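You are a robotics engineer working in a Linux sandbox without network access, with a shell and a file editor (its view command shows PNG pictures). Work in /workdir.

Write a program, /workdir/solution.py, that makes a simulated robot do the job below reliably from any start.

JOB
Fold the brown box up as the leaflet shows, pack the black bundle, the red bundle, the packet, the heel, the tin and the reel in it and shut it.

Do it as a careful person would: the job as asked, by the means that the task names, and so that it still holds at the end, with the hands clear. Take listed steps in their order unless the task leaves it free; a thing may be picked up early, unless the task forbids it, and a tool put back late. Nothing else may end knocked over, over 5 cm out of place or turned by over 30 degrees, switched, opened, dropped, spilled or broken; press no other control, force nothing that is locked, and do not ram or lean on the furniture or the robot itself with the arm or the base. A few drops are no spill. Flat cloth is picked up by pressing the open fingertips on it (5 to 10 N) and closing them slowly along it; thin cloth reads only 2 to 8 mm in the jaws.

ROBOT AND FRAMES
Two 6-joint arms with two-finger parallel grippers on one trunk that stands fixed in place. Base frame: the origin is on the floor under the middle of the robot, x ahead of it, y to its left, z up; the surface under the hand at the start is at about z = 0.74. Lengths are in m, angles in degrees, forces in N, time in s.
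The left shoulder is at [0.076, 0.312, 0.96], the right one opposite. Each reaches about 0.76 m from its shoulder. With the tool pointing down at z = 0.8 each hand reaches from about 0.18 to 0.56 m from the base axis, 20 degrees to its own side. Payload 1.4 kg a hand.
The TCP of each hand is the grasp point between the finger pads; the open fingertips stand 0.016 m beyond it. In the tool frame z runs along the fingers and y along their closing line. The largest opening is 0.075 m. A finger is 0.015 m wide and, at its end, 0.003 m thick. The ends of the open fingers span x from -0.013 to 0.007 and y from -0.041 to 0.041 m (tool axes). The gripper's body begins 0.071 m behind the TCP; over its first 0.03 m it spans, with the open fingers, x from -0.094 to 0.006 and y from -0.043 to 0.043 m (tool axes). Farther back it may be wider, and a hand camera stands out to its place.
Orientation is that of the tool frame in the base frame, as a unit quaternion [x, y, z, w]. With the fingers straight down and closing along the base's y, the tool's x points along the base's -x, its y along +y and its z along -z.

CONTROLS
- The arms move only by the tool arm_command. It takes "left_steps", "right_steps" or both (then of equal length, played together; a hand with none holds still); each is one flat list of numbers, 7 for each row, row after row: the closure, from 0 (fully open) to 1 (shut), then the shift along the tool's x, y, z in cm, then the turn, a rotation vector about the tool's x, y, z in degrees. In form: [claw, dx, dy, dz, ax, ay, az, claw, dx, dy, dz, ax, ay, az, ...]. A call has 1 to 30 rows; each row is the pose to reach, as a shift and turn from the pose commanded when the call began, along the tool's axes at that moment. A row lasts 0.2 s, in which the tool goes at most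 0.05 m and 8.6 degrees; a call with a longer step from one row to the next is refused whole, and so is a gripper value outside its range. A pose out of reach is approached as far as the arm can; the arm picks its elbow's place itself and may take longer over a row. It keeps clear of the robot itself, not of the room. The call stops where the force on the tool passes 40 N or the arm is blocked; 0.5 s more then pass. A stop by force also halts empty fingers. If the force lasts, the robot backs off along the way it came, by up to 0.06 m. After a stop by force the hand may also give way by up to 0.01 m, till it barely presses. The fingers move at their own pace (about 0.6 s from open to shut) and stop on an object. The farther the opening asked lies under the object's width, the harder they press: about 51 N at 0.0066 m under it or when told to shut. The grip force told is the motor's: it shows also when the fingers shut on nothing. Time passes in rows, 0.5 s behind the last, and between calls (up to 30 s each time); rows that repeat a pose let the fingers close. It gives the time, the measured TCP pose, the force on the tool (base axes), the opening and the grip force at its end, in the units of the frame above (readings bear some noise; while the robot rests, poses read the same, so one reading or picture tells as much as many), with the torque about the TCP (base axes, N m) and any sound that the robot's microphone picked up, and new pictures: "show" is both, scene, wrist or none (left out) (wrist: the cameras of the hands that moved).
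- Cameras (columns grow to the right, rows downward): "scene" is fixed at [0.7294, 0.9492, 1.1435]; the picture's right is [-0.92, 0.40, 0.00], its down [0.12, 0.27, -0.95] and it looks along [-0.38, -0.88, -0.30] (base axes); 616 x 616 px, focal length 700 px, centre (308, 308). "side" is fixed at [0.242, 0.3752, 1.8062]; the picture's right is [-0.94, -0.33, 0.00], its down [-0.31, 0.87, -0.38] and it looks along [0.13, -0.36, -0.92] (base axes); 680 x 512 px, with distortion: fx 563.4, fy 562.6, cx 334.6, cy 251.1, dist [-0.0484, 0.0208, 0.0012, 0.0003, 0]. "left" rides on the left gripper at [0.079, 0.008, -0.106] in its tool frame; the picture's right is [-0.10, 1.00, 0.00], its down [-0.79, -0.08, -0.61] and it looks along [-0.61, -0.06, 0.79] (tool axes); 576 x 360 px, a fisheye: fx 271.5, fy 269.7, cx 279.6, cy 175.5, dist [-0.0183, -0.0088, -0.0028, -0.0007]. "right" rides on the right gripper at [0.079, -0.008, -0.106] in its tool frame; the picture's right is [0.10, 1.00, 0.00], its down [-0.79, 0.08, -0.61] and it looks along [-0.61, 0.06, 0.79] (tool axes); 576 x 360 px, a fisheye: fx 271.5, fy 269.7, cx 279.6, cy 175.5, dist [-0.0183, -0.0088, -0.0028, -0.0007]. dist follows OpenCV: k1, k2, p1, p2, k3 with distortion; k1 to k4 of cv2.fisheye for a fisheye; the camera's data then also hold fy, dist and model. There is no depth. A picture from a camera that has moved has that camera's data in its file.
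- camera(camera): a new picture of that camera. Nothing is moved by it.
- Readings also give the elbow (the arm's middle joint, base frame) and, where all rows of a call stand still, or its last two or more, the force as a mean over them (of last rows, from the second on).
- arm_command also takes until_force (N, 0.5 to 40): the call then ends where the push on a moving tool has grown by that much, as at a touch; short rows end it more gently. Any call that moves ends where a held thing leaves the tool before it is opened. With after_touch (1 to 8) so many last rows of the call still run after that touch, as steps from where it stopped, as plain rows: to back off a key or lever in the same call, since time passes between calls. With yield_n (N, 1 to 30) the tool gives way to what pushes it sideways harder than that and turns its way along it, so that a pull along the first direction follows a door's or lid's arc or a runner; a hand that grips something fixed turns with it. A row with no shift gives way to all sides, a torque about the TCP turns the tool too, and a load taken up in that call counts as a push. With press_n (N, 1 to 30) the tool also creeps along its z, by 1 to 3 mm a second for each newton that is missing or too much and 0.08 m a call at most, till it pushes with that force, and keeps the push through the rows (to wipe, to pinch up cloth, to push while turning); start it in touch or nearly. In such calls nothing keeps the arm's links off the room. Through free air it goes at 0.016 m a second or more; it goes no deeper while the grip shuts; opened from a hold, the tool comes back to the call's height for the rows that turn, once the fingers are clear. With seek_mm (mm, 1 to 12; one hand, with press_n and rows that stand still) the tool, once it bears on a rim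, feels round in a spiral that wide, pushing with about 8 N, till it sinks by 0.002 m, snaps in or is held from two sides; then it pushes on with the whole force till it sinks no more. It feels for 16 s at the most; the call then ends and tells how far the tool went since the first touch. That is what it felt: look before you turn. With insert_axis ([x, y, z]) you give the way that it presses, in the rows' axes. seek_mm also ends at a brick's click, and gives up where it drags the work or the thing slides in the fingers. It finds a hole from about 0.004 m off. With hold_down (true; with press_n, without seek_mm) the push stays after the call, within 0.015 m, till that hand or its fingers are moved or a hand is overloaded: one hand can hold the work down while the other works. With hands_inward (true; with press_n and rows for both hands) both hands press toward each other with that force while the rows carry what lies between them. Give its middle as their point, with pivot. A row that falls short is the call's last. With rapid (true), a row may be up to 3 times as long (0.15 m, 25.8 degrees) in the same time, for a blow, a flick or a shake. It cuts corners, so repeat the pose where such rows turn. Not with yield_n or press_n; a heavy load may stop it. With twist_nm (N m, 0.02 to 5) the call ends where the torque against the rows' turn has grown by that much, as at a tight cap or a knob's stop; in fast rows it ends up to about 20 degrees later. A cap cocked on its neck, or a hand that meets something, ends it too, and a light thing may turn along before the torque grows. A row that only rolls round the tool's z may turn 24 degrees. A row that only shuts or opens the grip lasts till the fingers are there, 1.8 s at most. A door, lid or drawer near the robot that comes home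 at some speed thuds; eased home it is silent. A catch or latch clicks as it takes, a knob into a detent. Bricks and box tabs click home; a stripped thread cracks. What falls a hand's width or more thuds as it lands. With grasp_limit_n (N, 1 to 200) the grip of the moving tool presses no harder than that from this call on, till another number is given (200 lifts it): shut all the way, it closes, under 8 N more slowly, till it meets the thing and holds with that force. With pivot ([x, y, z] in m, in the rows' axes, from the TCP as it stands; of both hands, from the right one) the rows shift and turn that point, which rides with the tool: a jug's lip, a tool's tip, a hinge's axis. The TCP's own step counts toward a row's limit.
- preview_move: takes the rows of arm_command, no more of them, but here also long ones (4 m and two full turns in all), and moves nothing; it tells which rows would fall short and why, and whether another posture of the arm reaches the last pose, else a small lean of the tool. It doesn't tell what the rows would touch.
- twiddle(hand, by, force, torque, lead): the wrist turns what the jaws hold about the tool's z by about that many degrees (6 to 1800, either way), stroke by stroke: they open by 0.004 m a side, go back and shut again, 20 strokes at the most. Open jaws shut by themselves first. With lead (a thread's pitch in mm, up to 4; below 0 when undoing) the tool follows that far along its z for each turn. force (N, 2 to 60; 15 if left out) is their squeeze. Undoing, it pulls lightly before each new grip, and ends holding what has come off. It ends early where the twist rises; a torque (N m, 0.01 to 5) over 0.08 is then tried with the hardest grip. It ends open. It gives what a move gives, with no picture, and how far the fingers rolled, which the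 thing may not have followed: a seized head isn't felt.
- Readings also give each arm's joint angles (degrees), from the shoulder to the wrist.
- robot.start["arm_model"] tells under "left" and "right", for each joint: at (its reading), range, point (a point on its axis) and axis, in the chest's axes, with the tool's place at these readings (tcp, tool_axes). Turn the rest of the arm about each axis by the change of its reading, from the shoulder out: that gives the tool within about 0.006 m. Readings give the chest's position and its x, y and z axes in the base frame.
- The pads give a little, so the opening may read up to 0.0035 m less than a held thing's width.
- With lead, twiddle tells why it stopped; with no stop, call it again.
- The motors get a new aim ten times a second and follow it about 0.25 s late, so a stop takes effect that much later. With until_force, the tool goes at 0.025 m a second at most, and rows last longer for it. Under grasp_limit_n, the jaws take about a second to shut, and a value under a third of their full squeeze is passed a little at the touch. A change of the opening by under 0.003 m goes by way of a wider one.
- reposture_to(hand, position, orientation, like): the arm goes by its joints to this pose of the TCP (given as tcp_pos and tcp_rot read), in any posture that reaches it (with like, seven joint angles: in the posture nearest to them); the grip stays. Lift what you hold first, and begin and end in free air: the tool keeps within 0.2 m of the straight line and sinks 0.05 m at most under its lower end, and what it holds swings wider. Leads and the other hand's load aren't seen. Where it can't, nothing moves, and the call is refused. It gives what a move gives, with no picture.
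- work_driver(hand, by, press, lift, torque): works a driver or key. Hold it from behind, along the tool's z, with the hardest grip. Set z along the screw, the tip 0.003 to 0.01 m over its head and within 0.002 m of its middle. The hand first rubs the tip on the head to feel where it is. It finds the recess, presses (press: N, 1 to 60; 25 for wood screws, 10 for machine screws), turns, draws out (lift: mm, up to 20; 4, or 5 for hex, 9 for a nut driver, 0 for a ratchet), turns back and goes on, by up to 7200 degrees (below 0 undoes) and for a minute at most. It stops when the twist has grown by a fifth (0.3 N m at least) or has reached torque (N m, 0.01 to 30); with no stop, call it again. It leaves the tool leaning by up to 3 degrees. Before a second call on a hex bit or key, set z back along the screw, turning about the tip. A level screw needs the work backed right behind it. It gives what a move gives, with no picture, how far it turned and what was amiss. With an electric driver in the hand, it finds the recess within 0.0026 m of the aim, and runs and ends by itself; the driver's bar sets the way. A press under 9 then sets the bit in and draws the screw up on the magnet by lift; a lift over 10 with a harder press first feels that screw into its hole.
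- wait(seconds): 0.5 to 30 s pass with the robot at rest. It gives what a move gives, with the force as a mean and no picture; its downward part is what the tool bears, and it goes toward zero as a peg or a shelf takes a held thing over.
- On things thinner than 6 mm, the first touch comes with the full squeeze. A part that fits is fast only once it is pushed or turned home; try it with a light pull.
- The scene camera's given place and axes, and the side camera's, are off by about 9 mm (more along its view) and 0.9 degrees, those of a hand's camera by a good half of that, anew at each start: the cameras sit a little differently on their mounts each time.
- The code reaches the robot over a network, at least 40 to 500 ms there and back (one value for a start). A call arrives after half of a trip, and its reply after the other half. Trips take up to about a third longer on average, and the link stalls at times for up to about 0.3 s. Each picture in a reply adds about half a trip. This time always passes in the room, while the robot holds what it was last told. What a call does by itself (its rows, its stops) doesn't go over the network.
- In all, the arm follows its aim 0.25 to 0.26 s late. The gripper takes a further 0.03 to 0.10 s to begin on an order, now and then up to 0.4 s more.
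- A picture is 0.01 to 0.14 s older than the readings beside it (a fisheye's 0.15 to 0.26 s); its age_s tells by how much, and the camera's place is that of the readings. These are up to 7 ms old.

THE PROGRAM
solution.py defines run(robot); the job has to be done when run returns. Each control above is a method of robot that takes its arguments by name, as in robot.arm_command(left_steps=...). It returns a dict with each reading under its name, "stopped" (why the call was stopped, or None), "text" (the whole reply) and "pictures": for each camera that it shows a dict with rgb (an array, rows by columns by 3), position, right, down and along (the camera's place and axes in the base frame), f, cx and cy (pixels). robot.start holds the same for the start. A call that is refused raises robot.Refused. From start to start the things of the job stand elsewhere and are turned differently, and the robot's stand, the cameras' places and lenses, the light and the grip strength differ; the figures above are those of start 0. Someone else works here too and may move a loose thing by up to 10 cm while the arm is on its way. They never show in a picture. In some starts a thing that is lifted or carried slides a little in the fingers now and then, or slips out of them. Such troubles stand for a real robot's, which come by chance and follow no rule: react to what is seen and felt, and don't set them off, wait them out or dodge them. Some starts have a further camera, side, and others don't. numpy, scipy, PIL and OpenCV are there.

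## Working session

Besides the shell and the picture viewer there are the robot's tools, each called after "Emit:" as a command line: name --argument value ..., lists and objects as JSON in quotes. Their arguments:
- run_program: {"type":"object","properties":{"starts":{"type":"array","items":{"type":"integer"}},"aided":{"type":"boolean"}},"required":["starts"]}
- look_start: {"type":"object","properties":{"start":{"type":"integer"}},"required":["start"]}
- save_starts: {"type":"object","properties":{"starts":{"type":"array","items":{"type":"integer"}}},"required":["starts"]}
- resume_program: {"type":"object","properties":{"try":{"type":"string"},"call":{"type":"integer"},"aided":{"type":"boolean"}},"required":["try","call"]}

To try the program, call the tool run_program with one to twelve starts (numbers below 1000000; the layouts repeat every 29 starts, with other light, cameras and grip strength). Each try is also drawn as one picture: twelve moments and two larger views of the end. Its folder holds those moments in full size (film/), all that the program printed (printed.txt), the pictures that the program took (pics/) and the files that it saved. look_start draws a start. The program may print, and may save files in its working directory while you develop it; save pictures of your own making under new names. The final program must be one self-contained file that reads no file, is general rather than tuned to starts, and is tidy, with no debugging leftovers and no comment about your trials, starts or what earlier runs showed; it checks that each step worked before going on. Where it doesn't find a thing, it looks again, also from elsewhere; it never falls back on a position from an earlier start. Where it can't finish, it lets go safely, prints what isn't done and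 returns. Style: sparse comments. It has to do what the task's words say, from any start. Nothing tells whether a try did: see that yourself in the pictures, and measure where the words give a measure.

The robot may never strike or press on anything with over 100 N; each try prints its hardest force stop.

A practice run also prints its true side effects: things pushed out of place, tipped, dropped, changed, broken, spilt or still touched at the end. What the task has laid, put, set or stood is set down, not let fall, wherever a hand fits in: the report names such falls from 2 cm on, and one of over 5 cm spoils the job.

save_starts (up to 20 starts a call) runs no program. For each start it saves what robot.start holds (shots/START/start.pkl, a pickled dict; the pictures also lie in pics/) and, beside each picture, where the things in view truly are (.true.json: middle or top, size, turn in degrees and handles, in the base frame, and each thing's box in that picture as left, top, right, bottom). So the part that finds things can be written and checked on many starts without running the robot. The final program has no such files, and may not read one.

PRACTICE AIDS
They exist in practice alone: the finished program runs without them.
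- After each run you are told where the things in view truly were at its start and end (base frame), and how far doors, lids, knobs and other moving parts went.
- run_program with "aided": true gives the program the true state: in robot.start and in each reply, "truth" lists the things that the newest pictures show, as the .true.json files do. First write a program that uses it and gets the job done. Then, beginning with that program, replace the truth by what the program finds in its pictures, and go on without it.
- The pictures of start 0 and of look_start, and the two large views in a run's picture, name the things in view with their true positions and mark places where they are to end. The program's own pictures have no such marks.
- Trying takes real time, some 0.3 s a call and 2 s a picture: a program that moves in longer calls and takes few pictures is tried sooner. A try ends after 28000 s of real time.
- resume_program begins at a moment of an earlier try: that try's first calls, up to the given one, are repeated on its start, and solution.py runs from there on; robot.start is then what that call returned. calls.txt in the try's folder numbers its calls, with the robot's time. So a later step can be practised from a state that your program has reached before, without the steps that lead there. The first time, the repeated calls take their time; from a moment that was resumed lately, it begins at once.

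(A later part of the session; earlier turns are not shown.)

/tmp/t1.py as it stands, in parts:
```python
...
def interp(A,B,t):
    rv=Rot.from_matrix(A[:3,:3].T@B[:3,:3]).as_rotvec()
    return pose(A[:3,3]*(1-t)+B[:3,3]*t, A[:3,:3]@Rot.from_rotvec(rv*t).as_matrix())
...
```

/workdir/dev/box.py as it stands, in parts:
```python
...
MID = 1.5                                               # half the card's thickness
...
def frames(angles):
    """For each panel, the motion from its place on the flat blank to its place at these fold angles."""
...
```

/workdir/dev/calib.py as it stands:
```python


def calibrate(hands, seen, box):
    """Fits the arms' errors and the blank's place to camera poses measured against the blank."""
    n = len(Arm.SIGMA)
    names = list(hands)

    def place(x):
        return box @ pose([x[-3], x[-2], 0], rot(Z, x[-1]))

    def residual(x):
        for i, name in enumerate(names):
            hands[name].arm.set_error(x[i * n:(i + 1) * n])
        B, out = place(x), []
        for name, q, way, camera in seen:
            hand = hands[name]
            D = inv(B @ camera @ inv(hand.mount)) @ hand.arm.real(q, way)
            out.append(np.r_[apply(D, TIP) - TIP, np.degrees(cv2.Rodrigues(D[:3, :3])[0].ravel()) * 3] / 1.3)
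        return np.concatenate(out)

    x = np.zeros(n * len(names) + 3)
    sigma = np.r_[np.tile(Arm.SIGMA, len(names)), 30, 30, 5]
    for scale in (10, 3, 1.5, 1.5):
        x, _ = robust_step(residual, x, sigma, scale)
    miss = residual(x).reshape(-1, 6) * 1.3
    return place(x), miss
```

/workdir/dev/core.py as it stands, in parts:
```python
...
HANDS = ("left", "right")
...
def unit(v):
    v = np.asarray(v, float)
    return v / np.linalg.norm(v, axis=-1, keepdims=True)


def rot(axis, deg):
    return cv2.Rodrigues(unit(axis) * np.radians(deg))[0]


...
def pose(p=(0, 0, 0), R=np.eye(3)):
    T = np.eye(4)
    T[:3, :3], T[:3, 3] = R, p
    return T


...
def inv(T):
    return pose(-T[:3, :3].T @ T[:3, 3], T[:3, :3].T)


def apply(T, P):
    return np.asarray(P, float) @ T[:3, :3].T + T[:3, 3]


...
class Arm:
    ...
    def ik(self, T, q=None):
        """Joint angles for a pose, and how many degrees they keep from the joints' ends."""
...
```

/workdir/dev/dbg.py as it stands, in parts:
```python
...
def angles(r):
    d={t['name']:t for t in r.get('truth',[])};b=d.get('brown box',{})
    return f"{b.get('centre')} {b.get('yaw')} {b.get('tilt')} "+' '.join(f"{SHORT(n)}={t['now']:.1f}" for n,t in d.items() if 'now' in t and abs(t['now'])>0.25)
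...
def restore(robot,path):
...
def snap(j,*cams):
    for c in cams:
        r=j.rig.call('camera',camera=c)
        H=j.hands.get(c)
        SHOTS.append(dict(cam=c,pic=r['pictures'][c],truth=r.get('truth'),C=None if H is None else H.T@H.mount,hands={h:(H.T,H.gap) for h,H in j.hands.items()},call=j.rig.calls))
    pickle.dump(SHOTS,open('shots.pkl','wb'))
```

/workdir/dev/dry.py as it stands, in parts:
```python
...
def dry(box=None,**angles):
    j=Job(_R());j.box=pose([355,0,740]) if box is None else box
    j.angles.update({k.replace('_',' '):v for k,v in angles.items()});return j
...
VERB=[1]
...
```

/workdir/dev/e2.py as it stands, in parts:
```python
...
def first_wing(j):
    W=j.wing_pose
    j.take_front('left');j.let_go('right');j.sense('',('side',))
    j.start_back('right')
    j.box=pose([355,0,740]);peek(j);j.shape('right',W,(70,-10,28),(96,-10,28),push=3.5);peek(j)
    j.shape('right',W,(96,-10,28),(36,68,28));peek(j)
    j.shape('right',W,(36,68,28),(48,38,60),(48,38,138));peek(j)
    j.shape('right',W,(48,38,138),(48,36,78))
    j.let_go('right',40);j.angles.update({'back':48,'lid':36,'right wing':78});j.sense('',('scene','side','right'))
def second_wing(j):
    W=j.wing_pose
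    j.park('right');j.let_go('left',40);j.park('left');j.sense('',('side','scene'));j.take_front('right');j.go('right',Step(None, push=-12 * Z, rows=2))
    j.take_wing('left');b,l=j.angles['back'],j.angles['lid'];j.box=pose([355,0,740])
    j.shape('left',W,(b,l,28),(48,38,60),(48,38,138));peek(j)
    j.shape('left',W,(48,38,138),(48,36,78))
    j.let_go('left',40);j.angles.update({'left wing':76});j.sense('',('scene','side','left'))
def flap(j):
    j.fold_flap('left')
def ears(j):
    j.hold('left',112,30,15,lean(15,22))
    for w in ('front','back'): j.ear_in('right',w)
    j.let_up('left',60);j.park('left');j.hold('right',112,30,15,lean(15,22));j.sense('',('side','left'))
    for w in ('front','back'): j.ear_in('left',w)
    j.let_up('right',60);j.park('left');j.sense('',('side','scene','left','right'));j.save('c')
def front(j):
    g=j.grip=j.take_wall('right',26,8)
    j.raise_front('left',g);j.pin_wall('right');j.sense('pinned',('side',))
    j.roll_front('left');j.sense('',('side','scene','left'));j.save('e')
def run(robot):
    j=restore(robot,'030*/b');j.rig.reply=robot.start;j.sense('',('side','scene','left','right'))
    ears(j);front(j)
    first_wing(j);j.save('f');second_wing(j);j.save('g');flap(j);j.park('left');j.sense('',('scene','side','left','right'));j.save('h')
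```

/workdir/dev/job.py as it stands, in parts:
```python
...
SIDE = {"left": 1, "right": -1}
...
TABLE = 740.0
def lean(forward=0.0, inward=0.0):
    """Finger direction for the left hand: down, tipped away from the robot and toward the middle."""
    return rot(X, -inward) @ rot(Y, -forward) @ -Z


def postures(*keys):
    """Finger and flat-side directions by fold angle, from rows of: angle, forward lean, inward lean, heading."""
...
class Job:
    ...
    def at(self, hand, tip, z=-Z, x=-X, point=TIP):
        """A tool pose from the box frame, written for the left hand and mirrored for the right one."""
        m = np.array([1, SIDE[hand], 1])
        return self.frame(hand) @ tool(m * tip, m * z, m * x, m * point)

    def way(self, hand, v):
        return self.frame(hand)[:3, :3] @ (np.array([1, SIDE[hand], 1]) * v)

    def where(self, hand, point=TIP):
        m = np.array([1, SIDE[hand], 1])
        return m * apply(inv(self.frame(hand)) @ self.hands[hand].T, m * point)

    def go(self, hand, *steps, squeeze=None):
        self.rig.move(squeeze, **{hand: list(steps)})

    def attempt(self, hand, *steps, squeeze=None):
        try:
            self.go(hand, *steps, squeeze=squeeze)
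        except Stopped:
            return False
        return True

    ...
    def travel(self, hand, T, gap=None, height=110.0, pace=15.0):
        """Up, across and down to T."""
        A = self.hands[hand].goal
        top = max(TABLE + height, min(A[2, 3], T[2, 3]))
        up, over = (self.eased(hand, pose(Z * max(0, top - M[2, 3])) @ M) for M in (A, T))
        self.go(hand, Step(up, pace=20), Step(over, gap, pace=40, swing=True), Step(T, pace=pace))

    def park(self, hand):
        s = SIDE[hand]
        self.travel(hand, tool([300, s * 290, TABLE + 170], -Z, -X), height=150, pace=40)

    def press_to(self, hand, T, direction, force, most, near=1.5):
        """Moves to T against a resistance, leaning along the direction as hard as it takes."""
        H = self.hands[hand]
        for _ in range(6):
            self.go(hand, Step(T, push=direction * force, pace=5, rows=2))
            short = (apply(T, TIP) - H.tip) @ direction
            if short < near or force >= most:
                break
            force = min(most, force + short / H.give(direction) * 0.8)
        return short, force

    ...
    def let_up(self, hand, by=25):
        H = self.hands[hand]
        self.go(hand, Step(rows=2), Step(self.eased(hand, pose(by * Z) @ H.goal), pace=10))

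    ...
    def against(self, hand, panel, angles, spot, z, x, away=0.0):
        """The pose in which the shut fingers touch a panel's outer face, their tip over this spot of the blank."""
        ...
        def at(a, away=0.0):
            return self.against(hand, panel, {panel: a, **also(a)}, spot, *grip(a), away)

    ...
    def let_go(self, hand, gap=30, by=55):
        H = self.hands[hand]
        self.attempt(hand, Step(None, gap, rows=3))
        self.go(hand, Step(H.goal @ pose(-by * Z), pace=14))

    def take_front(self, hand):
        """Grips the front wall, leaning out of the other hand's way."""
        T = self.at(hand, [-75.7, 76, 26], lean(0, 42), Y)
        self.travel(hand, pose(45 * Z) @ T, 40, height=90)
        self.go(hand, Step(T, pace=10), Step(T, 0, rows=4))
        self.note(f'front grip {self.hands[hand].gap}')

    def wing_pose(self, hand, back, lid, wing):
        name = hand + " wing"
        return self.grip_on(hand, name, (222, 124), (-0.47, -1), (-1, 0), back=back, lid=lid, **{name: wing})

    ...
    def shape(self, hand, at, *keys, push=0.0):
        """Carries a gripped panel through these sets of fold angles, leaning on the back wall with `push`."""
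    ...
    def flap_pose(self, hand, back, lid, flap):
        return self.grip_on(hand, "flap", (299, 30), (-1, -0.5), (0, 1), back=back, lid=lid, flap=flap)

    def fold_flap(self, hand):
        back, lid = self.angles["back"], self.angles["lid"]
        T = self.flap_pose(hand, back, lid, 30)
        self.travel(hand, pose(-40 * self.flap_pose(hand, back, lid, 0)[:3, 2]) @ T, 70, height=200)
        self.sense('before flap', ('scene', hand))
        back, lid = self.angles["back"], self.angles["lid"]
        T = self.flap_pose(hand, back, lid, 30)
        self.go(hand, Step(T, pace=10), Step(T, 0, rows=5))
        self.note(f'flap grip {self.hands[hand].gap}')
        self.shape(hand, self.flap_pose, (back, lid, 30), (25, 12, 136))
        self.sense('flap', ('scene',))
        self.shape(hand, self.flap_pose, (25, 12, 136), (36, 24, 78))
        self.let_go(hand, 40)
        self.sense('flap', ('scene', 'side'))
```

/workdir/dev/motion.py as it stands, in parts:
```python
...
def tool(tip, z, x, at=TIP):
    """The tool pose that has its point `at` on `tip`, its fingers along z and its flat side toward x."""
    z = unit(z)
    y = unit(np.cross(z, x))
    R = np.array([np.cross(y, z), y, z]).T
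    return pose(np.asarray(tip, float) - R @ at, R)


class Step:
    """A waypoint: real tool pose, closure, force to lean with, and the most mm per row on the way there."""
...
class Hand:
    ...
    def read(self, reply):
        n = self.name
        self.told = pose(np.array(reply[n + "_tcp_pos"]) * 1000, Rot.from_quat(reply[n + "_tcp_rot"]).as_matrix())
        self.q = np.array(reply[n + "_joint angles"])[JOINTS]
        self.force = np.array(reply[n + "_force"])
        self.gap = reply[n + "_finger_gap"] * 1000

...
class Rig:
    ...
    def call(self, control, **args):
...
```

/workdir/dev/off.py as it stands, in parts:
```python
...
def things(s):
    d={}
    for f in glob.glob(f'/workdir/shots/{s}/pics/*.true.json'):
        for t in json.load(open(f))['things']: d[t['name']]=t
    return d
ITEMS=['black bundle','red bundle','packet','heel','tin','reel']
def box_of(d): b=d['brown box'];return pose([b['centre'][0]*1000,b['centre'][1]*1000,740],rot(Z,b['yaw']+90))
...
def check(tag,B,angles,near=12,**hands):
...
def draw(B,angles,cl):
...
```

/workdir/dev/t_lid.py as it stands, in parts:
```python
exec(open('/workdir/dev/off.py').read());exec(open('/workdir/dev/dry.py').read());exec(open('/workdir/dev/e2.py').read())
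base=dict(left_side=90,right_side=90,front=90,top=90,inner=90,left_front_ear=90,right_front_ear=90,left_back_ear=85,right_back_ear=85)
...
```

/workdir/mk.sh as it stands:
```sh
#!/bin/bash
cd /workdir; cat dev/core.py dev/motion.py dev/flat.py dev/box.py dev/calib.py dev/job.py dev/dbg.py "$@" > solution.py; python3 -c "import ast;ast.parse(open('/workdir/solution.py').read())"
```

```bash
cd /workdir
cat > /tmp/s.py <<'E'
exec(open('/workdir/dev/off.py').read())
arm=HH['left'].arm;print(arm.low,arm.high)
def fp(B,b,l,f,y,cone,sg,x=299):
    F=frames({'back':b,'lid':l,'flap':f})['flap'];c=np.radians(cone)
    return B@F@tool([x,y,MID],[-np.cos(c),-np.sin(c),0],[0,sg,0])
for bx in (347,325):
  B=pose([bx,0,740])
  for y,cone in ((30,27),(60,35),(65,45),(68,55),(70,65)):
    for sg in (1,-1):
        s=f'x{bx} y{y} cone{cone} sg{sg}: '
        for tot in (60,70,80,90):
            T=fp(B,tot*.53,tot*.47,30,y,cone,sg);A=pose(-35*fp(B,tot*.53,tot*.47,0,y,cone,sg)[:3,2])@T
            s+=f' {tot}:{arm.ik(T)[1]:.0f}/{arm.ik(A)[1]:.0f}'
        s+=' | '
        for k in ((35,25,90),(35,25,140),(25,15,140),(45,35,140),(35,25,155)):
            q,r=arm.ik(fp(B,*k,y,cone,sg));s+=f' {r:.0f}'
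        print(s,q.round())
E
python3 /tmp/s.py
```

```text
[-148.  -88.   18.  -88.    2. -118.] [173. 118. 175.  88. 178. 118.]
x347 y30 cone27 sg1:  60:-99/-99 70:27/17 80:47/40 90:60/57 |  46 -26 2 -48 -37 [  36.   83.  101. -125.   94. -110.]
x347 y30 cone27 sg-1:  60:9/-99 70:8/10 80:7/9 90:6/8 |  17 -27 1 -51 -38 [  23.   77.  108. -126.   82.   77.]
x347 y60 cone35 sg1:  60:-99/-99 70:35/27 80:54/47 90:55/53 |  42 -30 -3 -51 -40 [  29.   81.  109. -128.   80. -106.]
x347 y60 cone35 sg-1:  60:14/9 70:13/16 80:12/16 90:12/15 |  20 -26 2 -50 -38 [  15.   75.  110. -126.   68.   81.]
x347 y65 cone45 sg1:  60:20/-99 70:43/34 80:52/49 90:52/49 |  41 -29 -3 -51 -39 [  23.   79.  112. -127.   65. -104.]
x347 y65 cone45 sg-1:  60:-99/18 70:15/19 80:15/19 90:15/19 |  21 -20 6 -45 -33 [  11.   72.  109. -121.   54.   82.]
x347 y68 cone55 sg1:  60:30/18 70:38/36 80:41/39 90:45/42 |  39 -26 -2 -48 -36 [  18.   76.  113. -124.   50. -103.]
x347 y68 cone55 sg-1:  60:-99/22 70:16/22 80:16/22 90:16/22 |  22 -14 11 -39 -27 [   8.   70.  105. -115.   42.   83.]
x347 y70 cone65 sg1:  60:25/24 70:27/25 80:30/27 90:33/29 |  35 -22 1 -43 -32 [  13.   73.  113. -120.   37. -103.]
x347 y70 cone65 sg-1:  60:15/23 70:15/23 80:15/24 90:15/24 |  22 -7 17 -31 -19 [   6.   68.  100. -107.   30.   83.]
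x325 y30 cone27 sg1:  60:-99/-99 70:32/23 80:49/42 90:62/58 |  47 -30 -2 -52 -41 [  38.   83.  105. -129.   95. -111.]
x325 y30 cone27 sg-1:  60:8/9 70:7/9 80:6/8 90:5/7 |  16 -31 -3 -55 -43 [  24.   77.  113. -131.   83.   76.]
x325 y60 cone35 sg1:  60:17/-99 70:39/31 80:56/49 90:57/54 |  41 -34 -7 -56 -44 [  30.   81.  113. -132.   81. -107.]
x325 y60 cone35 sg-1:  60:13/17 70:12/16 80:12/15 90:11/14 |  19 -30 -3 -55 -42 [  16.   74.  115. -130.   68.   80.]
x325 y65 cone45 sg1:  60:27/16 70:47/38 80:53/50 90:53/50 |  39 -34 -8 -55 -43 [  24.   78.  117. -131.   66. -105.]
x325 y65 cone45 sg-1:  60:15/20 70:14/19 80:14/18 90:14/18 |  21 -25 1 -50 -37 [  11.   71.  114. -125.   55.   82.]
x325 y68 cone55 sg1:  60:35/25 70:38/36 80:42/39 90:46/43 |  39 -31 -6 -52 -41 [  19.   76.  118. -129.   51. -104.]
x325 y68 cone55 sg-1:  60:16/-99 70:15/22 80:15/21 90:15/21 |  22 -18 7 -43 -31 [   8.   68.  111. -119.   42.   83.]
x325 y70 cone65 sg1:  60:25/24 70:27/25 80:30/27 90:33/29 |  36 -26 -3 -47 -36 [  14.   72.  118. -124.   37. -103.]
x325 y70 cone65 sg-1:  60:-99/-99 70:14/23 80:14/23 90:15/23 |  22 -11 13 -35 -24 [   6.   66.  107. -112.   30.   83.]
```

```bash
cd /workdir && cat > /tmp/s.py <<'E'
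exec(open('/workdir/dev/off.py').read());exec(open('/workdir/dev/dry.py').read())
base=dict(left_side=90,right_side=90,front=90,top=90,inner=90,left_front_ear=90,right_front_ear=90,left_back_ear=90,right_back_ear=90)
for yaw in (0,-15,-28):
  print('yaw',yaw)
  j=dry(pose([350,0,740],rot(Z,yaw)),**base)
  G=j.at('left',[-75.7,76,26],lean(0,42),Y)
  for k in ((70,-10,28),(110,-22,28),(36,68,28),(48,72,28),(48,72,45),(50,80,28),(48,38,60),(48,38,138),(45,30,138),(48,36,78)):
    check(str(k),j.box,{**j.angles,'back':min(k[0],90),'lid':k[1],'right wing':k[2]},near=0,left=(G,9),right=(j.wing_pose('right',*k),2))
E
python3 /tmp/s.py | sed 's/ \(tip\|finger\)-\(front\|inner\|Rwing\|top\) -\?[0-9]*//g'
```

```text
yaw 0
(70, -10, 28) | L room 28 | R room 37 | apart 245
(110, -22, 28) | L room 28 | R room 33 | apart 199
(36, 68, 28) | L room 28 | R room 27 | apart 210
(48, 72, 28) | L room 28 | R room -1 q[ 13.  29. 162. -89.  49. -34.] | apart 194
(48, 72, 45) | L room 28 | R room -28 q[  23.   43.  165. -116.   73.  -22.] | apart 174
(50, 80, 28) | L room 28 | R room -30 q[  14.   48.  164. -118.   51.  -37.] | apart 190
(48, 38, 60) | L room 28 | R room 33 | apart 183
(48, 38, 138) | L room 28 | R room 16 | apart 29
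(45, 30, 138) | L room 28 | R room 7 q[ 42.  56.  53.  81. 145.  89.] | apart 34
(48, 36, 78) | L room 28 | R room 37 | apart 153
yaw -15
(70, -10, 28) | L room 41 tip-Lfear 3 | R room 43 | apart 245
(110, -22, 28) | L room 41 tip-Lfear 3 | R room 18 | apart 199
(36, 68, 28) | L room 41 tip-Lfear 3 | R room 12 | apart 210
(48, 72, 28) | L room 41 tip-Lfear 3 | R room -18 q[  25.   33.  173. -106.   76.  -29.] | apart 194
(48, 72, 45) | L room 41 tip-Lfear 3 | R room -39 q[  39.   49.  171. -127.  104.  -20.] | apart 174
(50, 80, 28) | L room 41 tip-Lfear 3 | R room -51 q[  30.   59.  173. -139.   82.  -35.] body-PLATE 8 wrist-PLATE 2 | apart 190
(48, 38, 60) | L room 41 tip-Lfear 3 | R room 25 | apart 183
(48, 38, 138) | L room 41 tip-Lfear 3 | R room -10 q[ 45.  55.  60.  98. 146. 125.] | apart 6
(45, 30, 138) | L room 41 tip-Lfear 3 | R room -12 q[ 41.  60.  47. 100. 141. 110.] | apart 34
(48, 36, 78) | L room 41 tip-Lfear 3 | R room 34 | apart 153
yaw -28
(70, -10, 28) | L room 20 tip-Lfear 3 | R room 38 | apart 245
(110, -22, 28) | L room 20 tip-Lfear 3 | R room 9 | apart 199
(36, 68, 28) | L room 20 tip-Lfear 3 | R room 3 q[ 27.   5. 172. -69.  88. -14.] | apart 210
(48, 72, 28) | L room 20 tip-Lfear 3 | R room -27 q[  43.   36.  178. -115.  107.  -24.] | apart 194
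(48, 72, 45) | L room 20 tip-Lfear 3 | R room -37 q[  56.   47.  171. -125.  134.  -18.] | apart 174
(50, 80, 28) | L room 20 tip-Lfear 3 | R room -56 q[  51.   63.  174. -144.  116.  -33.] body-PLATE 2 wrist-PLATE 2 | apart 190
(48, 38, 60) | L room 20 tip-Lfear 3 | R room 21 | apart 183
(48, 38, 138) | L room 20 tip-Lfear 3 | R room -23 q[ 45.  59.  55. 111. 138. 140.] | apart 26
(45, 30, 138) | L room 20 tip-Lfear 3 | R room -22 q[ 39.  61.  47. 110. 134. 124.] | apart 34
(48, 36, 78) | L room 20 tip-Lfear 3 | R room 35 | apart 153
```

```bash
cd /workdir && cat > /tmp/s.py <<'E'
exec(open('/workdir/dev/off.py').read());exec(open('/workdir/dev/dry.py').read())
base=dict(left_side=90,right_side=90,front=90,top=90,inner=90,left_front_ear=90,right_front_ear=90,left_back_ear=90,right_back_ear=90,left_wing=73,right_wing=73,flap=76)
arm=HH['left'].arm
for yaw in (0,15,30):
  j=dry(pose([340,0,740],rot(Z,yaw)),**base)
  for tot in (48,60,75):
    s=f'yaw {yaw} tot {tot}:'
    for gam,dl in ((30,0),(30,15),(30,30),(45,0),(45,15),(45,30),(60,15),(60,30)):
        R=rot(Y,-tot);g,d=np.radians([gam,dl]);z=R@unit([-np.sin(g),-np.cos(g),-np.tan(d)])
        T,n=j.against('left','lid',{'back':tot/2,'lid':tot/2},(235,68),z,R@Z,8)
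        s+=f' ({gam},{dl}):{arm.ik(T)[1]:.0f}/{arm.ik(T@pose(-50*Z))[1]:.0f}'
    print(s)
  for tot in (55,60,70):
    s=f'   flap grasp tot {tot}:'
    for y,c in ((30,27),(55,35)):
      def fp(b,l,f):
        F=frames({'back':b,'lid':l,'flap':f})['flap'];cc=np.radians(c)
        return j.box@F@tool([299,y,MID],[-np.cos(cc),-np.sin(cc),0],Y)
      T=fp(tot/2,tot/2,30);s+=f' {arm.ik(T)[1]:.0f}/{arm.ik(pose(-35*fp(tot/2,tot/2,0)[:3,2])@T)[1]:.0f} end {arm.ik(fp(25,15,138))[1]:.0f} {arm.ik(fp(25,25,138))[1]:.0f} |'
    print(s)
E
python3 /tmp/s.py
```

```text
yaw 0 tot 48: (30,0):-99/-99 (30,15):-99/-99 (30,30):28/28 (45,0):-99/-99 (45,15):-99/-99 (45,30):-99/-99 (60,15):-99/-99 (60,30):-99/-99
yaw 0 tot 60: (30,0):-99/-99 (30,15):27/18 (30,30):43/41 (45,0):-99/-99 (45,15):-99/-99 (45,30):36/33 (60,15):-99/-99 (60,30):-99/-99
yaw 0 tot 75: (30,0):21/-0 (30,15):34/32 (30,30):45/42 (45,0):-99/-99 (45,15):41/32 (45,30):56/55 (60,15):23/13 (60,30):51/45
   flap grasp tot 55: -99/-99 end 4 -12 | -99/-99 end -1 -15 |
   flap grasp tot 60: -99/-99 end 4 -12 | 8/-99 end -1 -15 |
   flap grasp tot 70: 29/19 end 4 -12 | 37/28 end -1 -15 |
yaw 15 tot 48: (30,0):9/-99 (30,15):31/30 (30,30):44/43 (45,0):-99/-99 (45,15):16/-99 (45,30):44/36 (60,15):-99/-99 (60,30):17/3
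yaw 15 tot 60: (30,0):24/18 (30,15):34/33 (30,30):48/46 (45,0):7/-99 (45,15):40/30 (45,30):56/55 (60,15):16/2 (60,30):41/34
yaw 15 tot 75: (30,0):28/27 (30,15):39/36 (30,30):54/49 (45,0):38/26 (45,15):51/49 (45,30):63/61 (60,15):43/35 (60,30):62/56
   flap grasp tot 55: 1/-99 end -0 -16 | 25/14 end -7 -22 |
   flap grasp tot 60: 22/10 end -0 -16 | 34/26 end -7 -22 |
   flap grasp tot 70: 39/32 end -0 -16 | 49/42 end -7 -22 |
yaw 30 tot 48: (30,0):20/20 (30,15):33/31 (30,30):41/46 (45,0):26/10 (45,15):41/39 (45,30):54/53 (60,15):24/13 (60,30):43/35
yaw 30 tot 60: (30,0):25/24 (30,15):39/36 (30,30):43/44 (45,0):36/30 (45,15):47/46 (45,30):55/59 (60,15):41/31 (60,30):56/48
yaw 30 tot 75: (30,0):33/30 (30,15):43/40 (30,30):35/29 (45,0):44/42 (45,15):56/54 (45,30):47/43 (60,15):57/48 (60,30):61/60
   flap grasp tot 55: 30/22 end -3 -21 | 43/35 end -13 -28 |
   flap grasp tot 60: 36/29 end -3 -21 | 48/41 end -13 -28 |
   flap grasp tot 70: 46/40 end -3 -21 | 57/51 end -13 -28 |
```

```bash
cd /workdir && cat > /tmp/s.py <<'E'
exec(open('/workdir/dev/off.py').read())
d=things(10)
for n in ITEMS: print(d[n])
for s in range(29):
    d=things(s);B=box_of(d);o=f'{s:2d} box {B[0,3]:.0f},{B[1,3]:.0f},{d["brown box"]["yaw"]+90:.0f} |'
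    for n in ITEMS:
        if n not in d: o+=f' {n[:3]} ?';continue
        c=np.array(d[n]['centre'])*1000;r=np.hypot(c[0]-60,abs(c[1])-300)
        o+=f' {n[:3]} {c[0]:.0f},{c[1]:.0f} r{r:.0f}'+('*' if r>490 else ' ')
    print(o)
E
python3 /tmp/s.py
```

```text
{'name': 'black bundle', 'centre': [0.257, 0.29, 0.75], 'size': [0.036, 0.107, 0.02], 'yaw': 21.0, 'tilt': 0, 'foot_top_z': [0.74, 0.76], 'box': [130, 40, 200, 97]}
{'name': 'red bundle', 'centre': [0.434, -0.251, 0.75], 'size': [0.036, 0.107, 0.02], 'yaw': -116.0, 'tilt': 0, 'foot_top_z': [0.74, 0.76], 'box': [19, 163, 37, 199]}
{'name': 'packet', 'centre': [0.478, 0.25, 0.751], 'size': [0.058, 0.04, 0.022], 'yaw': 163.0, 'tilt': 0, 'foot_top_z': [0.74, 0.762], 'box': [164, 172, 184, 200]}
{'name': 'heel', 'centre': [0.68, -0.226, 0.751], 'size': [0.05, 0.052, 0.022], 'yaw': 73.0, 'tilt': 0, 'foot_top_z': [0.74, 0.762], 'box': [62, 233, 79, 252]}
{'name': 'tin', 'centre': [0.585, -0.205, 0.75], 'size': [0.048, 0.048, 0.02], 'yaw': -2.0, 'tilt': 0, 'foot_top_z': [0.74, 0.76], 'box': [51, 212, 67, 230]}
{'name': 'reel', 'centre': [0.565, 0.24, 0.755], 'size': [0.035, 0.035, 0.03], 'yaw': 147.0, 'tilt': 0, 'foot_top_z': [0.74, 0.77]}
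 0 box 304,2,-3 | bla 366,256 r309  red 257,-262 r201  pac 507,242 r451  hee 569,-205 r518* tin 361,-246 r306  ree 651,275 r592*
 1 box 348,-38,-2 | bla 369,207 r323  red 331,-277 r272  pac 477,202 r428  hee 486,-264 r428  tin 668,-215 r614* ree 226,195 r196 
 2 box 409,34,31 | bla 325,266 r267  red 308,-223 r260  pac 697,256 r639* hee 626,-196 r575* tin 503,-239 r447  ree 445,285 r385 
 3 box 411,11,-3 | bla 309,258 r253  red 468,-204 r419  pac 590,291 r530* hee 656,-191 r606* tin 458,-277 r399  ree 407,279 r348 
 4 box 391,46,-18 | bla 586,332 r527* red 274,-235 r224  pac 477,256 r419  hee 649,-241 r592* tin 277,-151 r263  ree 566,236 r510*
 5 box 436,3,2 | bla 379,231 r326  red 507,-283 r447  pac 653,272 r594* hee 398,-201 r352  tin 621,-209 r568* ree 538,238 r482 
 6 box 373,-61,2 | bla 293,175 r264  red 227,-310 r167  pac 394,253 r337  hee 452,-282 r392  tin 352,-281 r293  ree 513,194 r465 
 7 box 410,-48,-26 | bla 661,72 r643* red 295,-308 r235  pac 394,188 r352  hee 389,-306 r329  tin 665,-325 r606* ree 206,162 r201 
 8 box 443,48,-10 | bla 405,285 r345  red 336,-185 r299  pac 651,292 r591* hee 562,-177 r517* tin 492,-254 r434  ree 290,241 r237 
 9 box 355,-56,-4 | bla 336,173 r304  red 378,-323 r319  pac 484,180 r441  hee 636,-261 r577* tin 271,-297 r211  ree 588,133 r554*
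10 box 392,40,0 | bla 257,290 r197  red 434,-251 r377  pac 478,250 r421  hee 680,-226 r624* tin 585,-205 r534* ree 565,240 r509*
11 box 445,-10,0 | bla 456,185 r412  red 347,-236 r294  pac 728,161 r682* hee 566,-228 r511* tin 740,-229 r684* ree 549,257 r491*
12 box 421,-15,-14 | bla 346,269 r288  red 406,-342 r349  pac 383,193 r340  hee 567,-279 r507* tin 670,-284 r610* ree 650,134 r613*
13 box 316,55,-8 | bla 276,274 r218  red 614,-212 r561* pac 550,284 r490* hee 493,-164 r454  tin 340,-160 r313  ree 508,220 r455 
14 box 372,-50,3 | bla 310,175 r280  red 593,-351 r535* pac 531,132 r500* hee 513,-257 r455  tin 375,-325 r316  ree 673,118 r639*
15 box 429,40,19 | bla 402,248 r346  red 337,-251 r281  pac 665,266 r606* hee 657,-288 r597* tin 532,-221 r479  ree 270,283 r211 
16 box 378,51,-25 | bla 308,275 r249  red 253,-228 r206  pac 546,288 r486  hee 356,-232 r304  tin 466,-216 r415  ree 622,232 r566*
17 box 411,11,3 | bla 266,263 r209  red 258,-293 r198  pac 618,263 r559* hee 470,-180 r427  tin 417,-290 r357  ree 458,259 r400 
18 box 401,35,0 | bla 337,253 r281  red 407,-203 r360  pac 611,238 r554* hee 647,-169 r601* tin 517,-188 r471  ree 312,315 r252 
19 box 377,-77,17 | bla 255,158 r241  red 264,-337 r207  pac 587,159 r546* hee 612,-233 r556* tin 554,-320 r494* ree 390,211 r342 
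20 box 375,-68,-10 | bla 246,162 r232  red 286,-375 r238  pac 429,123 r409  hee 511,-302 r451  tin 307,-296 r247  ree 423,192 r379 
21 box 394,-2,-6 | bla 225,202 r192  red 304,-284 r245  pac 641,213 r587* hee 625,-238 r568* tin 526,-244 r469  ree 408,204 r361 
22 box 391,-47,-4 | bla 272,169 r249  red 296,-266 r238  pac 543,166 r501* hee 657,-324 r597* tin 445,-310 r385  ree 409,185 r367 
23 box 429,-105,-1 | bla 298,128 r294  red 415,-344 r358  pac 610,76 r594* hee 277,-389 r235  tin 661,-352 r603* ree 472,95 r460 
24 box 415,74,14 | bla 276,288 r216  red 341,-175 r308  pac 500,290 r440  hee 636,-108 r607* tin 530,-162 r490  ree 613,323 r553*
25 box 388,-47,-16 | bla 230,190 r202  red 362,-312 r302  pac 479,174 r438  hee 523,-315 r463  tin 236,-285 r177  ree 379,213 r331 
26 box 406,-28,-11 | bla 429,219 r378  red 321,-332 r263  pac 626,212 r573* hee 586,-272 r527* tin 326,-212 r280  ree 509,167 r468 
27 box 444,-17,0 | bla 445,208 r396  red 499,-265 r440  pac 607,190 r558* hee 639,-229 r583* tin 317,-231 r266  ree 568,263 r509*
28 box 367,-25,11 | bla 287,164 r265  red 392,-278 r333  pac 504,191 r457  hee 639,-210 r586* tin 542,-226 r488  ree 255,233 r206 
```

```bash
cd /workdir
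python3 - <<'E'
s=open('dev/job.py').read()
s=s.replace('''        H = self.hands[hand]
        self.attempt(hand, Step(None, gap, rows=3))
        self.go(hand, Step(H.goal @ pose(-by * Z), pace=14))
''','''        H = self.hands[hand]
        if H.push.any():
            self.attempt(hand, Step(H.T, rows=3))
        self.attempt(hand, Step(None, gap, rows=3))
        self.go(hand, Step(H.goal @ pose(-by * Z), pace=14))
''')
a=s.index('    def fold_flap(')
s=s[:a]+'''    def shift_box(self, hand, x, yaw):
        """Slides the box by the hand that grips it."""
        H, target = self.hands[hand], pose([x, 0, TABLE], rot(Z, yaw))
        grip = inv(self.box) @ H.T
        self.go(hand, Step(H.T, rows=2), Step(target @ grip, pace=5), Step(target @ grip, push=-12 * Z, rows=2))
        self.box = target

    def fold_flap(self, hand):
        back, lid = self.angles["back"], self.angles["lid"]
        T = self.flap_pose(hand, back, lid, 30)
        self.travel(hand, pose(-35 * self.flap_pose(hand, back, lid, 0)[:3, 2]) @ T, 70, height=200)
        self.sense('before flap', ('scene', hand))
        back, lid = self.angles["back"], self.angles["lid"]
        T = self.flap_pose(hand, back, lid, 30)
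        self.go(hand, Step(T, pace=10), Step(T, 0, rows=5))
        self.note(f'flap grip {self.hands[hand].gap}')
        self.shape(hand, self.flap_pose, (back, lid, 30), (24, 8, 140))
        B = self.box
        self.sense('flap', ('scene',))
        self.box = B
        self.shape(hand, self.flap_pose, (24, 8, 140), (45, 40, 72))
        self.let_go(hand, 40)
        self.sense('flap', ('scene', 'side'))

    def behind(self, hand, back, lid, force, away=0.0):
        grip = postures((48, -5, 52, 180), (90, 8, 45, 180), (130, 10, 30, 180), (180, 10, 22, 180))
        T, normal = self.against(hand, "lid", {"back": back, "lid": lid}, (235, 68), *grip(back + lid), away)
        return Step(T, push=normal * force, pace=10)

    def push_lid(self, hand, *keys):
        self.go(hand, *[self.behind(hand, *key) for a, b in zip(keys[:-1], keys[1:]) for key in np.linspace(a, b, 5)[1:]])

    def astride(self, hand, lid, flap, spread=0.0, away=0.0, push=0.0):
        """One fingertip on the lid and one on its flap."""
        F = frames({"back": 90, "lid": lid, "flap": flap})
        upper, lower = apply(F["lid"], [253, 35, 0]), apply(F["flap"], [300, 35, 0])
        across = unit(upper - lower)
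        z = rot(across, -22) @ np.cross(Y, across)
        T = self.at(hand, (upper + lower) / 2 - z * away, z, Y)
        return Step(T, np.linalg.norm(upper - lower) + spread, push=self.way(hand, rot(Y, -90 - lid) @ [-push, 0, 2]), pace=6)
'''
open('dev/job.py','w').write(s)
s=open('dev/e2.py').read()
s=s.replace("(70,-10,28),(96,-10,28),push=3.5","(70,-10,28),(110,-22,28),push=3.5").replace("(96,-10,28),(36,68,28)","(110,-22,28),(42,70,28)").replace("(36,68,28),(48,38,60)","(42,70,28),(48,38,60)")
s=s.replace("    j.fold_flap('left')\n","    j.shift_box('right',345,10);j.sense('',('side','scene'));j.fold_flap('left')\n")
s=s[:s.index('def run(')]+'''
SLOT={'packet':('left',-25,77,90,0),'reel':('left',40,77,90,None),'black bundle':('left',0,28,180,0),'heel':('right',-28,72,90,0),'tin':('right',34,72,90,None),'red bundle':('right',0,18,180,0)}
def items(j,cams=('side','scene')):
    d={}
    for c in cams: snap(j,c);d.update({t['name']:t for t in j.rig.reply['truth']})
    return d
def pack(j):
    d=items(j);R=lambda n:np.hypot(d[n]['centre'][0]*1000-60,abs(d[n]['centre'][1]*1000)-300)
    for n in sorted(SLOT,key=lambda n:(SLOT[n][0],R(n))):
        h,x,y,head,turn=SLOT[n];H=j.hands[h];t=d[n];c=np.array(t['centre'])*1000;w,_,hh=np.array(t['size'])*1000;foot=H.arm.points[0]
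        if R(n)>475:
            u=unit((c-foot)*[1,1,0]);tilt=np.interp(R(n),[470,550,610,670,700],[5,22,36,50,56]);z=rot(np.cross(u,Z),tilt)@-Z
            def P(p,z=z): return tool(p,z,np.cross(Z,u)*SIDE[h]*-1)
            top=c*[1,1,0]+Z*(740+hh)+u*5;end=np.array([420,SIDE[h]*260,740+hh])
            j.travel(h,P(top+Z*20),0,height=130);j.go(h,Step(P(top),pace=5),Step(P(top-Z),push=-4*Z,rows=2));j.go(h,Step(P(end-Z),push=-4*Z,pace=12));j.let_up(h,40)
            d=items(j,(h,'side'))|{k:v for k,v in d.items() if k!=n};t=d[n];print(n,c,'->',t['centre'],t['yaw'],t['tilt']);c=np.array(t['centre'])*1000
        az=np.degrees(np.arctan2(*(c-foot)[1::-1]))+180
        a=az if turn is None else t['yaw']+90
        a=az+(a-az+90)%180-90
        zt=max(7,hh-13)
        G=lambda z:tool([c[0],c[1],740+z],-Z,rot(Z,a)@X,[0,0,14.5])
        j.travel(h,G(45),min(75,w+18),height=130);j.go(h,Step(G(zt),pace=8),Step(G(zt),0,rows=6),squeeze=25)
        g=H.gap;S=lambda z:j.at(h,[x,y,z],-Z,rot(Z,head)@X,np.array([0,0,14.5]))
        j.travel(h,S(zt+20),height=115,pace=10);j.go(h,Step(S(zt+3),pace=4),Step(S(zt+2),push=-1.5*Z,rows=2))
        print(n,'gap',g,H.gap,j.where(h,np.array([0,0,14.5])),H.force)
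        j.attempt(h,Step(H.T,rows=1),Step(None,g+9,rows=3),squeeze=200);j.let_up(h,75)
        t=items(j,(h,)).get(n);print('   ->',t and (apply(inv(j.box),np.array(t['centre'])*1000),t['yaw'],t['tilt']))
        if n==[m for m in sorted(SLOT,key=R) if SLOT[m][0]==h][-1]: j.park(h)
def shut(j):
    j.sense('',('side','scene'));j.take_front('right');j.shift_box('right',340,18);j.sense('',('side','scene'))
    b,l=j.angles['back'],j.angles['lid'];T=j.behind('left',b,l,0,12).T
    j.travel('left',T@pose(-60*Z),0,height=190);j.go('left',Step(T,pace=12));j.note('behind')
    j.push_lid('left',(b,l,1),(55,30,2.5),(80,35,3));peek(j)
    j.let_go('right',40,70);peek(j)
    j.go('right',Step(j.at('right',[-120,120,170],lean(15,25),Y),pace=25))
    j.push_lid('left',(80,35,3),(90,45,3),(90,62,4));j.sense('',('side','scene'));j.save('j')
def tuck(j):
    l,f=j.angles['lid'],j.angles['flap'];A=lambda *a,**k:j.astride('right',*a,**k)
    j.go('right',Step(A(l,f,0,45).T,A(l,f).gap,pace=20),A(l,f,0,10),A(l+2,f));peek(j)
    j.let_up('left',30);peek(j)
    for k in ((l+3,90),(70,102),(74,104),(78,102),(81,98)):
        j.attempt('right',A(*k,push=2.5));print(k,j.hands['right'].gap);peek(j)
    j.attempt('right',Step(None,60,rows=3));j.let_up('right',30);j.sense('released',('scene','side'))
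    for f in (6,12,20):
        j.go('right',Step(j.at('right',[-55,20,53],lean(10,20),Y),0,push=-f*Z,pace=6,rows=3));j.sense(f'press {f}',('scene',))
    j.let_up('right',50);j.park('left');j.sense('end',('scene','side','right'));j.rig.call('wait',seconds=20);j.sense('end',('scene','side'))
def run(robot):
    j=restore(robot,'030*/b');j.rig.reply=robot.start;j.sense('',('side','scene','left','right'))
    ears(j);front(j)
    first_wing(j);j.save('f');second_wing(j);j.save('g');flap(j);j.park('left');j.shift_box('right',350,0);j.let_go('right',40);j.park('right');j.sense('',('scene','side','left','right'));j.save('h')
    pack(j);j.save('i');shut(j);tuck(j)
'''
open('dev/e2.py','w').write(s)
E
cat > /tmp/v.py <<'E'
exec(open('/workdir/dev/off.py').read());exec(open('/workdir/dev/dry.py').read());exec(open('/workdir/dev/e2.py').read())
base=dict(left_side=90,right_side=90,front=90,top=90,inner=90,left_front_ear=90,right_front_ear=90,left_back_ear=90,right_back_ear=90,left_wing=73,right_wing=73,back=36,lid=32)
j=dry(pose([350,0,740]),**base);j.park('left');j.park('right');VERB[0]=1
Job.save=lambda *a:None
def peek(j): pass
j.take_front('right');flap(j);j.park('left');j.shift_box('right',350,0);j.let_go('right',40);j.park('right')
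j.angles.update(back=26,lid=24,flap=76)
D=things(10)
def items(j,cams=()):
    if len(cams)==2 and cams[0] in HANDS: return {n:dict(t,centre=[.42,.26*SIDE[cams[0]],.75]) for n,t in D.items()}
    return D
pack(j)
rows=[];K=iter([(80,35,76),(80,35,76),(90,64,76),(90,64,76),(90,65,90),(90,70,102),(90,74,104),(90,78,102),(90,81,98)])
def peek(s):
    k=next(K);A={**s.angles,'back':k[0],'lid':k[1],'flap':k[2]}
    cl=check(str(k),s.box,A,**{h:(H.goal,H.gap) for h,H in s.hands.items()});B=inv(s.box);O=pose([350,0,740]);rows.append(draw(O,A,{h:apply(O@B,P) for h,P in cl.items()})[1])
shut(j);j.angles.update(back=90,lid=62);tuck(j)
cv2.imwrite('/tmp/a.png',np.vstack([np.hstack(rows[:3]),np.hstack(rows[5::1][:3])]))
E
python3 /tmp/v.py
```

```text
   travel<park ['left'] lroom=8
black bundle gap 2 2 [ 0. 28.  9.] [-0.2 -0.5 -0.4]
   -> (array([-93., 290.,  10.]), 21.0, 0)
packet gap 2 2 [-25.  77.  11.] [-0.2 -0.5 -0.4]
   -> (array([128., 250.,  11.]), 163.0, 0)
reel [565. 240. 755.] -> [0.42, 0.26, 0.75] 147.0 0
reel gap 2 2 [40. 77. 19.] [-0.2 -0.5 -0.4]
   -> (array([215., 240.,  15.]), 147.0, 0)
   travel<pack ['right'] apart=1
   pack ['right'] apart=1
red bundle gap 2 2 [-0. 18.  9.] [-0.4  0.   0.5]
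   pack ['right'] apart=1
   let_up<pack ['right'] apart=1
   -> (array([  84., -251.,   10.]), -116.0, 0)
   travel<pack ['right'] apart=0
tin [ 585. -205.  750.] -> [0.42, -0.26, 0.75] -2.0 0
   travel<pack ['right'] apart=1
   pack ['right'] apart=1
tin gap 2 2 [34. 72.  9.] [-0.4  0.   0.5]
   pack ['right'] apart=1
   let_up<pack ['right'] apart=1
   -> (array([ 235., -205.,   10.]), -2.0, 0)
   travel<pack ['right'] apart=1
heel [ 680. -226.  751.] -> [0.42, -0.26, 0.75] 73.0 0
   travel<pack ['right'] apart=0
   pack ['right'] apart=1
heel gap 2 2 [-28.  72.  11.] [-0.4  0.   0.5]
   pack ['right'] apart=1
   let_up<pack ['right'] apart=1
   -> (array([ 330., -226.,   11.]), 73.0, 0)
   travel<take_front<shut ['right'] apart=1
(80, 35, 76) | L room 49 tip-lid -0 finger-lid 4 finger-flap 10 finger-Lwing 5 | R room 38 tip-front -1 tip-top -1 tip-inner -1 tip-Rfear -1 finger-front 1 finger-top -1 finger-inner 1 finger-Rside 1 finger-Rfear -1 | apart 148
(80, 35, 76) | L room 49 tip-lid -0 finger-lid 4 finger-flap 10 finger-Lwing 5 | R room 25 | apart 194
(90, 64, 76) | L room 41 | R room 50 tip-lid -1 tip-flap -1 | apart 45
(90, 64, 76) | L room 45 | R room 50 tip-lid -1 tip-flap -1 | apart 44
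(65, 90) 35.362409420173854
(90, 65, 90) | L room 45 | R room 42 tip-lid -1 tip-flap -1 | apart 47
(70, 102) 31.918958436160487
(90, 70, 102) | L room 45 | R room 30 tip-lid -1 tip-flap -1 | apart 63
(74, 104) 31.310039495233514
(90, 74, 104) | L room 45 | R room 24 tip-lid -1 tip-flap -1 | apart 76
   tuck ['right'] rbody-PLATE=27
(78, 102) 31.918958436160512
(90, 78, 102) | L room 45 | R room 20 tip-lid -1 tip-flap -1 | apart 83
   tuck ['right'] rfinger-PLATE=34 rbody-PLATE=20
(81, 98) 33.107506296714185
(90, 81, 98) | L room 45 | R room 19 tip-front 2 tip-top -1 tip-inner -1 tip-lid -1 tip-flap -1 body-PLATE 18 | apart 86
   tuck ['right'] rfinger-PLATE=22 rbody-PLATE=20
   let_up<tuck ['right'] rfinger-PLATE=22 rbody-PLATE=20
   tuck ['right'] apart=34
   tuck ['right'] apart=34
   tuck ['right'] apart=34
   let_up<tuck ['right'] apart=27
   travel<park<tuck ['left'] apart=28
```

View /tmp/a.png

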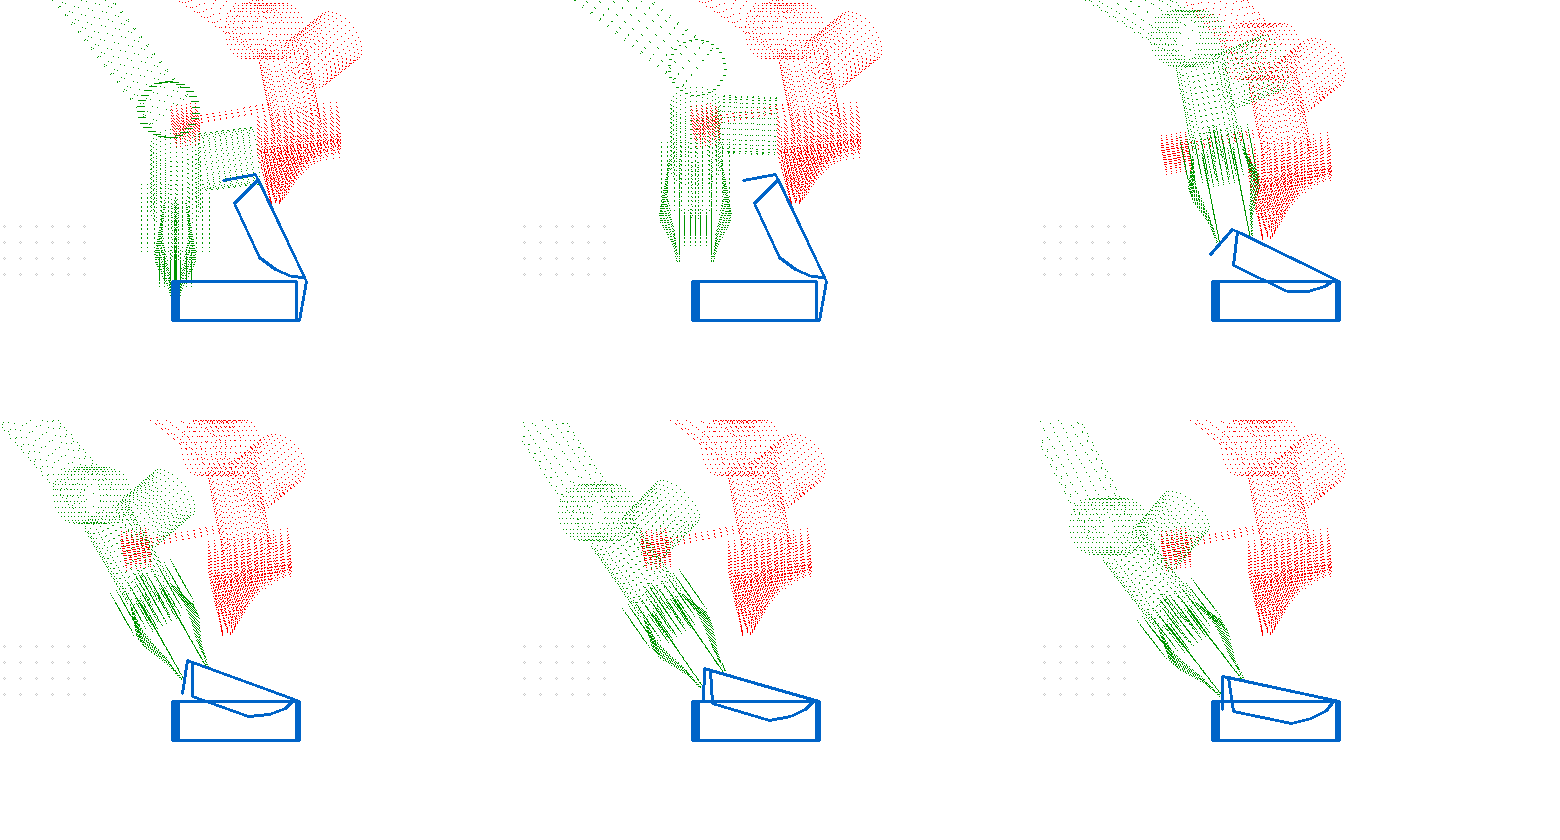

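```bash
cd /workdir && python3 - <<'E'
s=open('dev/e2.py').read()
s=s.replace("        if n==[m for m in sorted(SLOT,key=R) if SLOT[m][0]==h][-1]: j.park(h)\n","        done.append(n)\n        if len(done)%3==0: j.park(h)\n").replace("def pack(j):\n","def pack(j):\n    done=[]\n")
s=s.replace("j.shift_box('right',340,18)","j.shift_box('right',350,18)")
s=s.replace("""    for k in ((l+3,90),(70,102),(74,104),(78,102),(81,98)):
        j.attempt('right',A(*k,push=2.5));print(k,j.hands['right'].gap);peek(j)""","""    for k in ((l+3,90),(68,106),(73,106),(77,104),(81,100)):
        st=A(*k,push=2.5);st.rows=3
        if k[0]>70: st.gap=None
        j.attempt('right',st);print(k,j.hands['right'].gap,j.rig.reply['right_grasp_force']);peek(j)""")
open('dev/e2.py','w').write(s)
E
./mk.sh dev/e2.py
```

```text
(no output)
```

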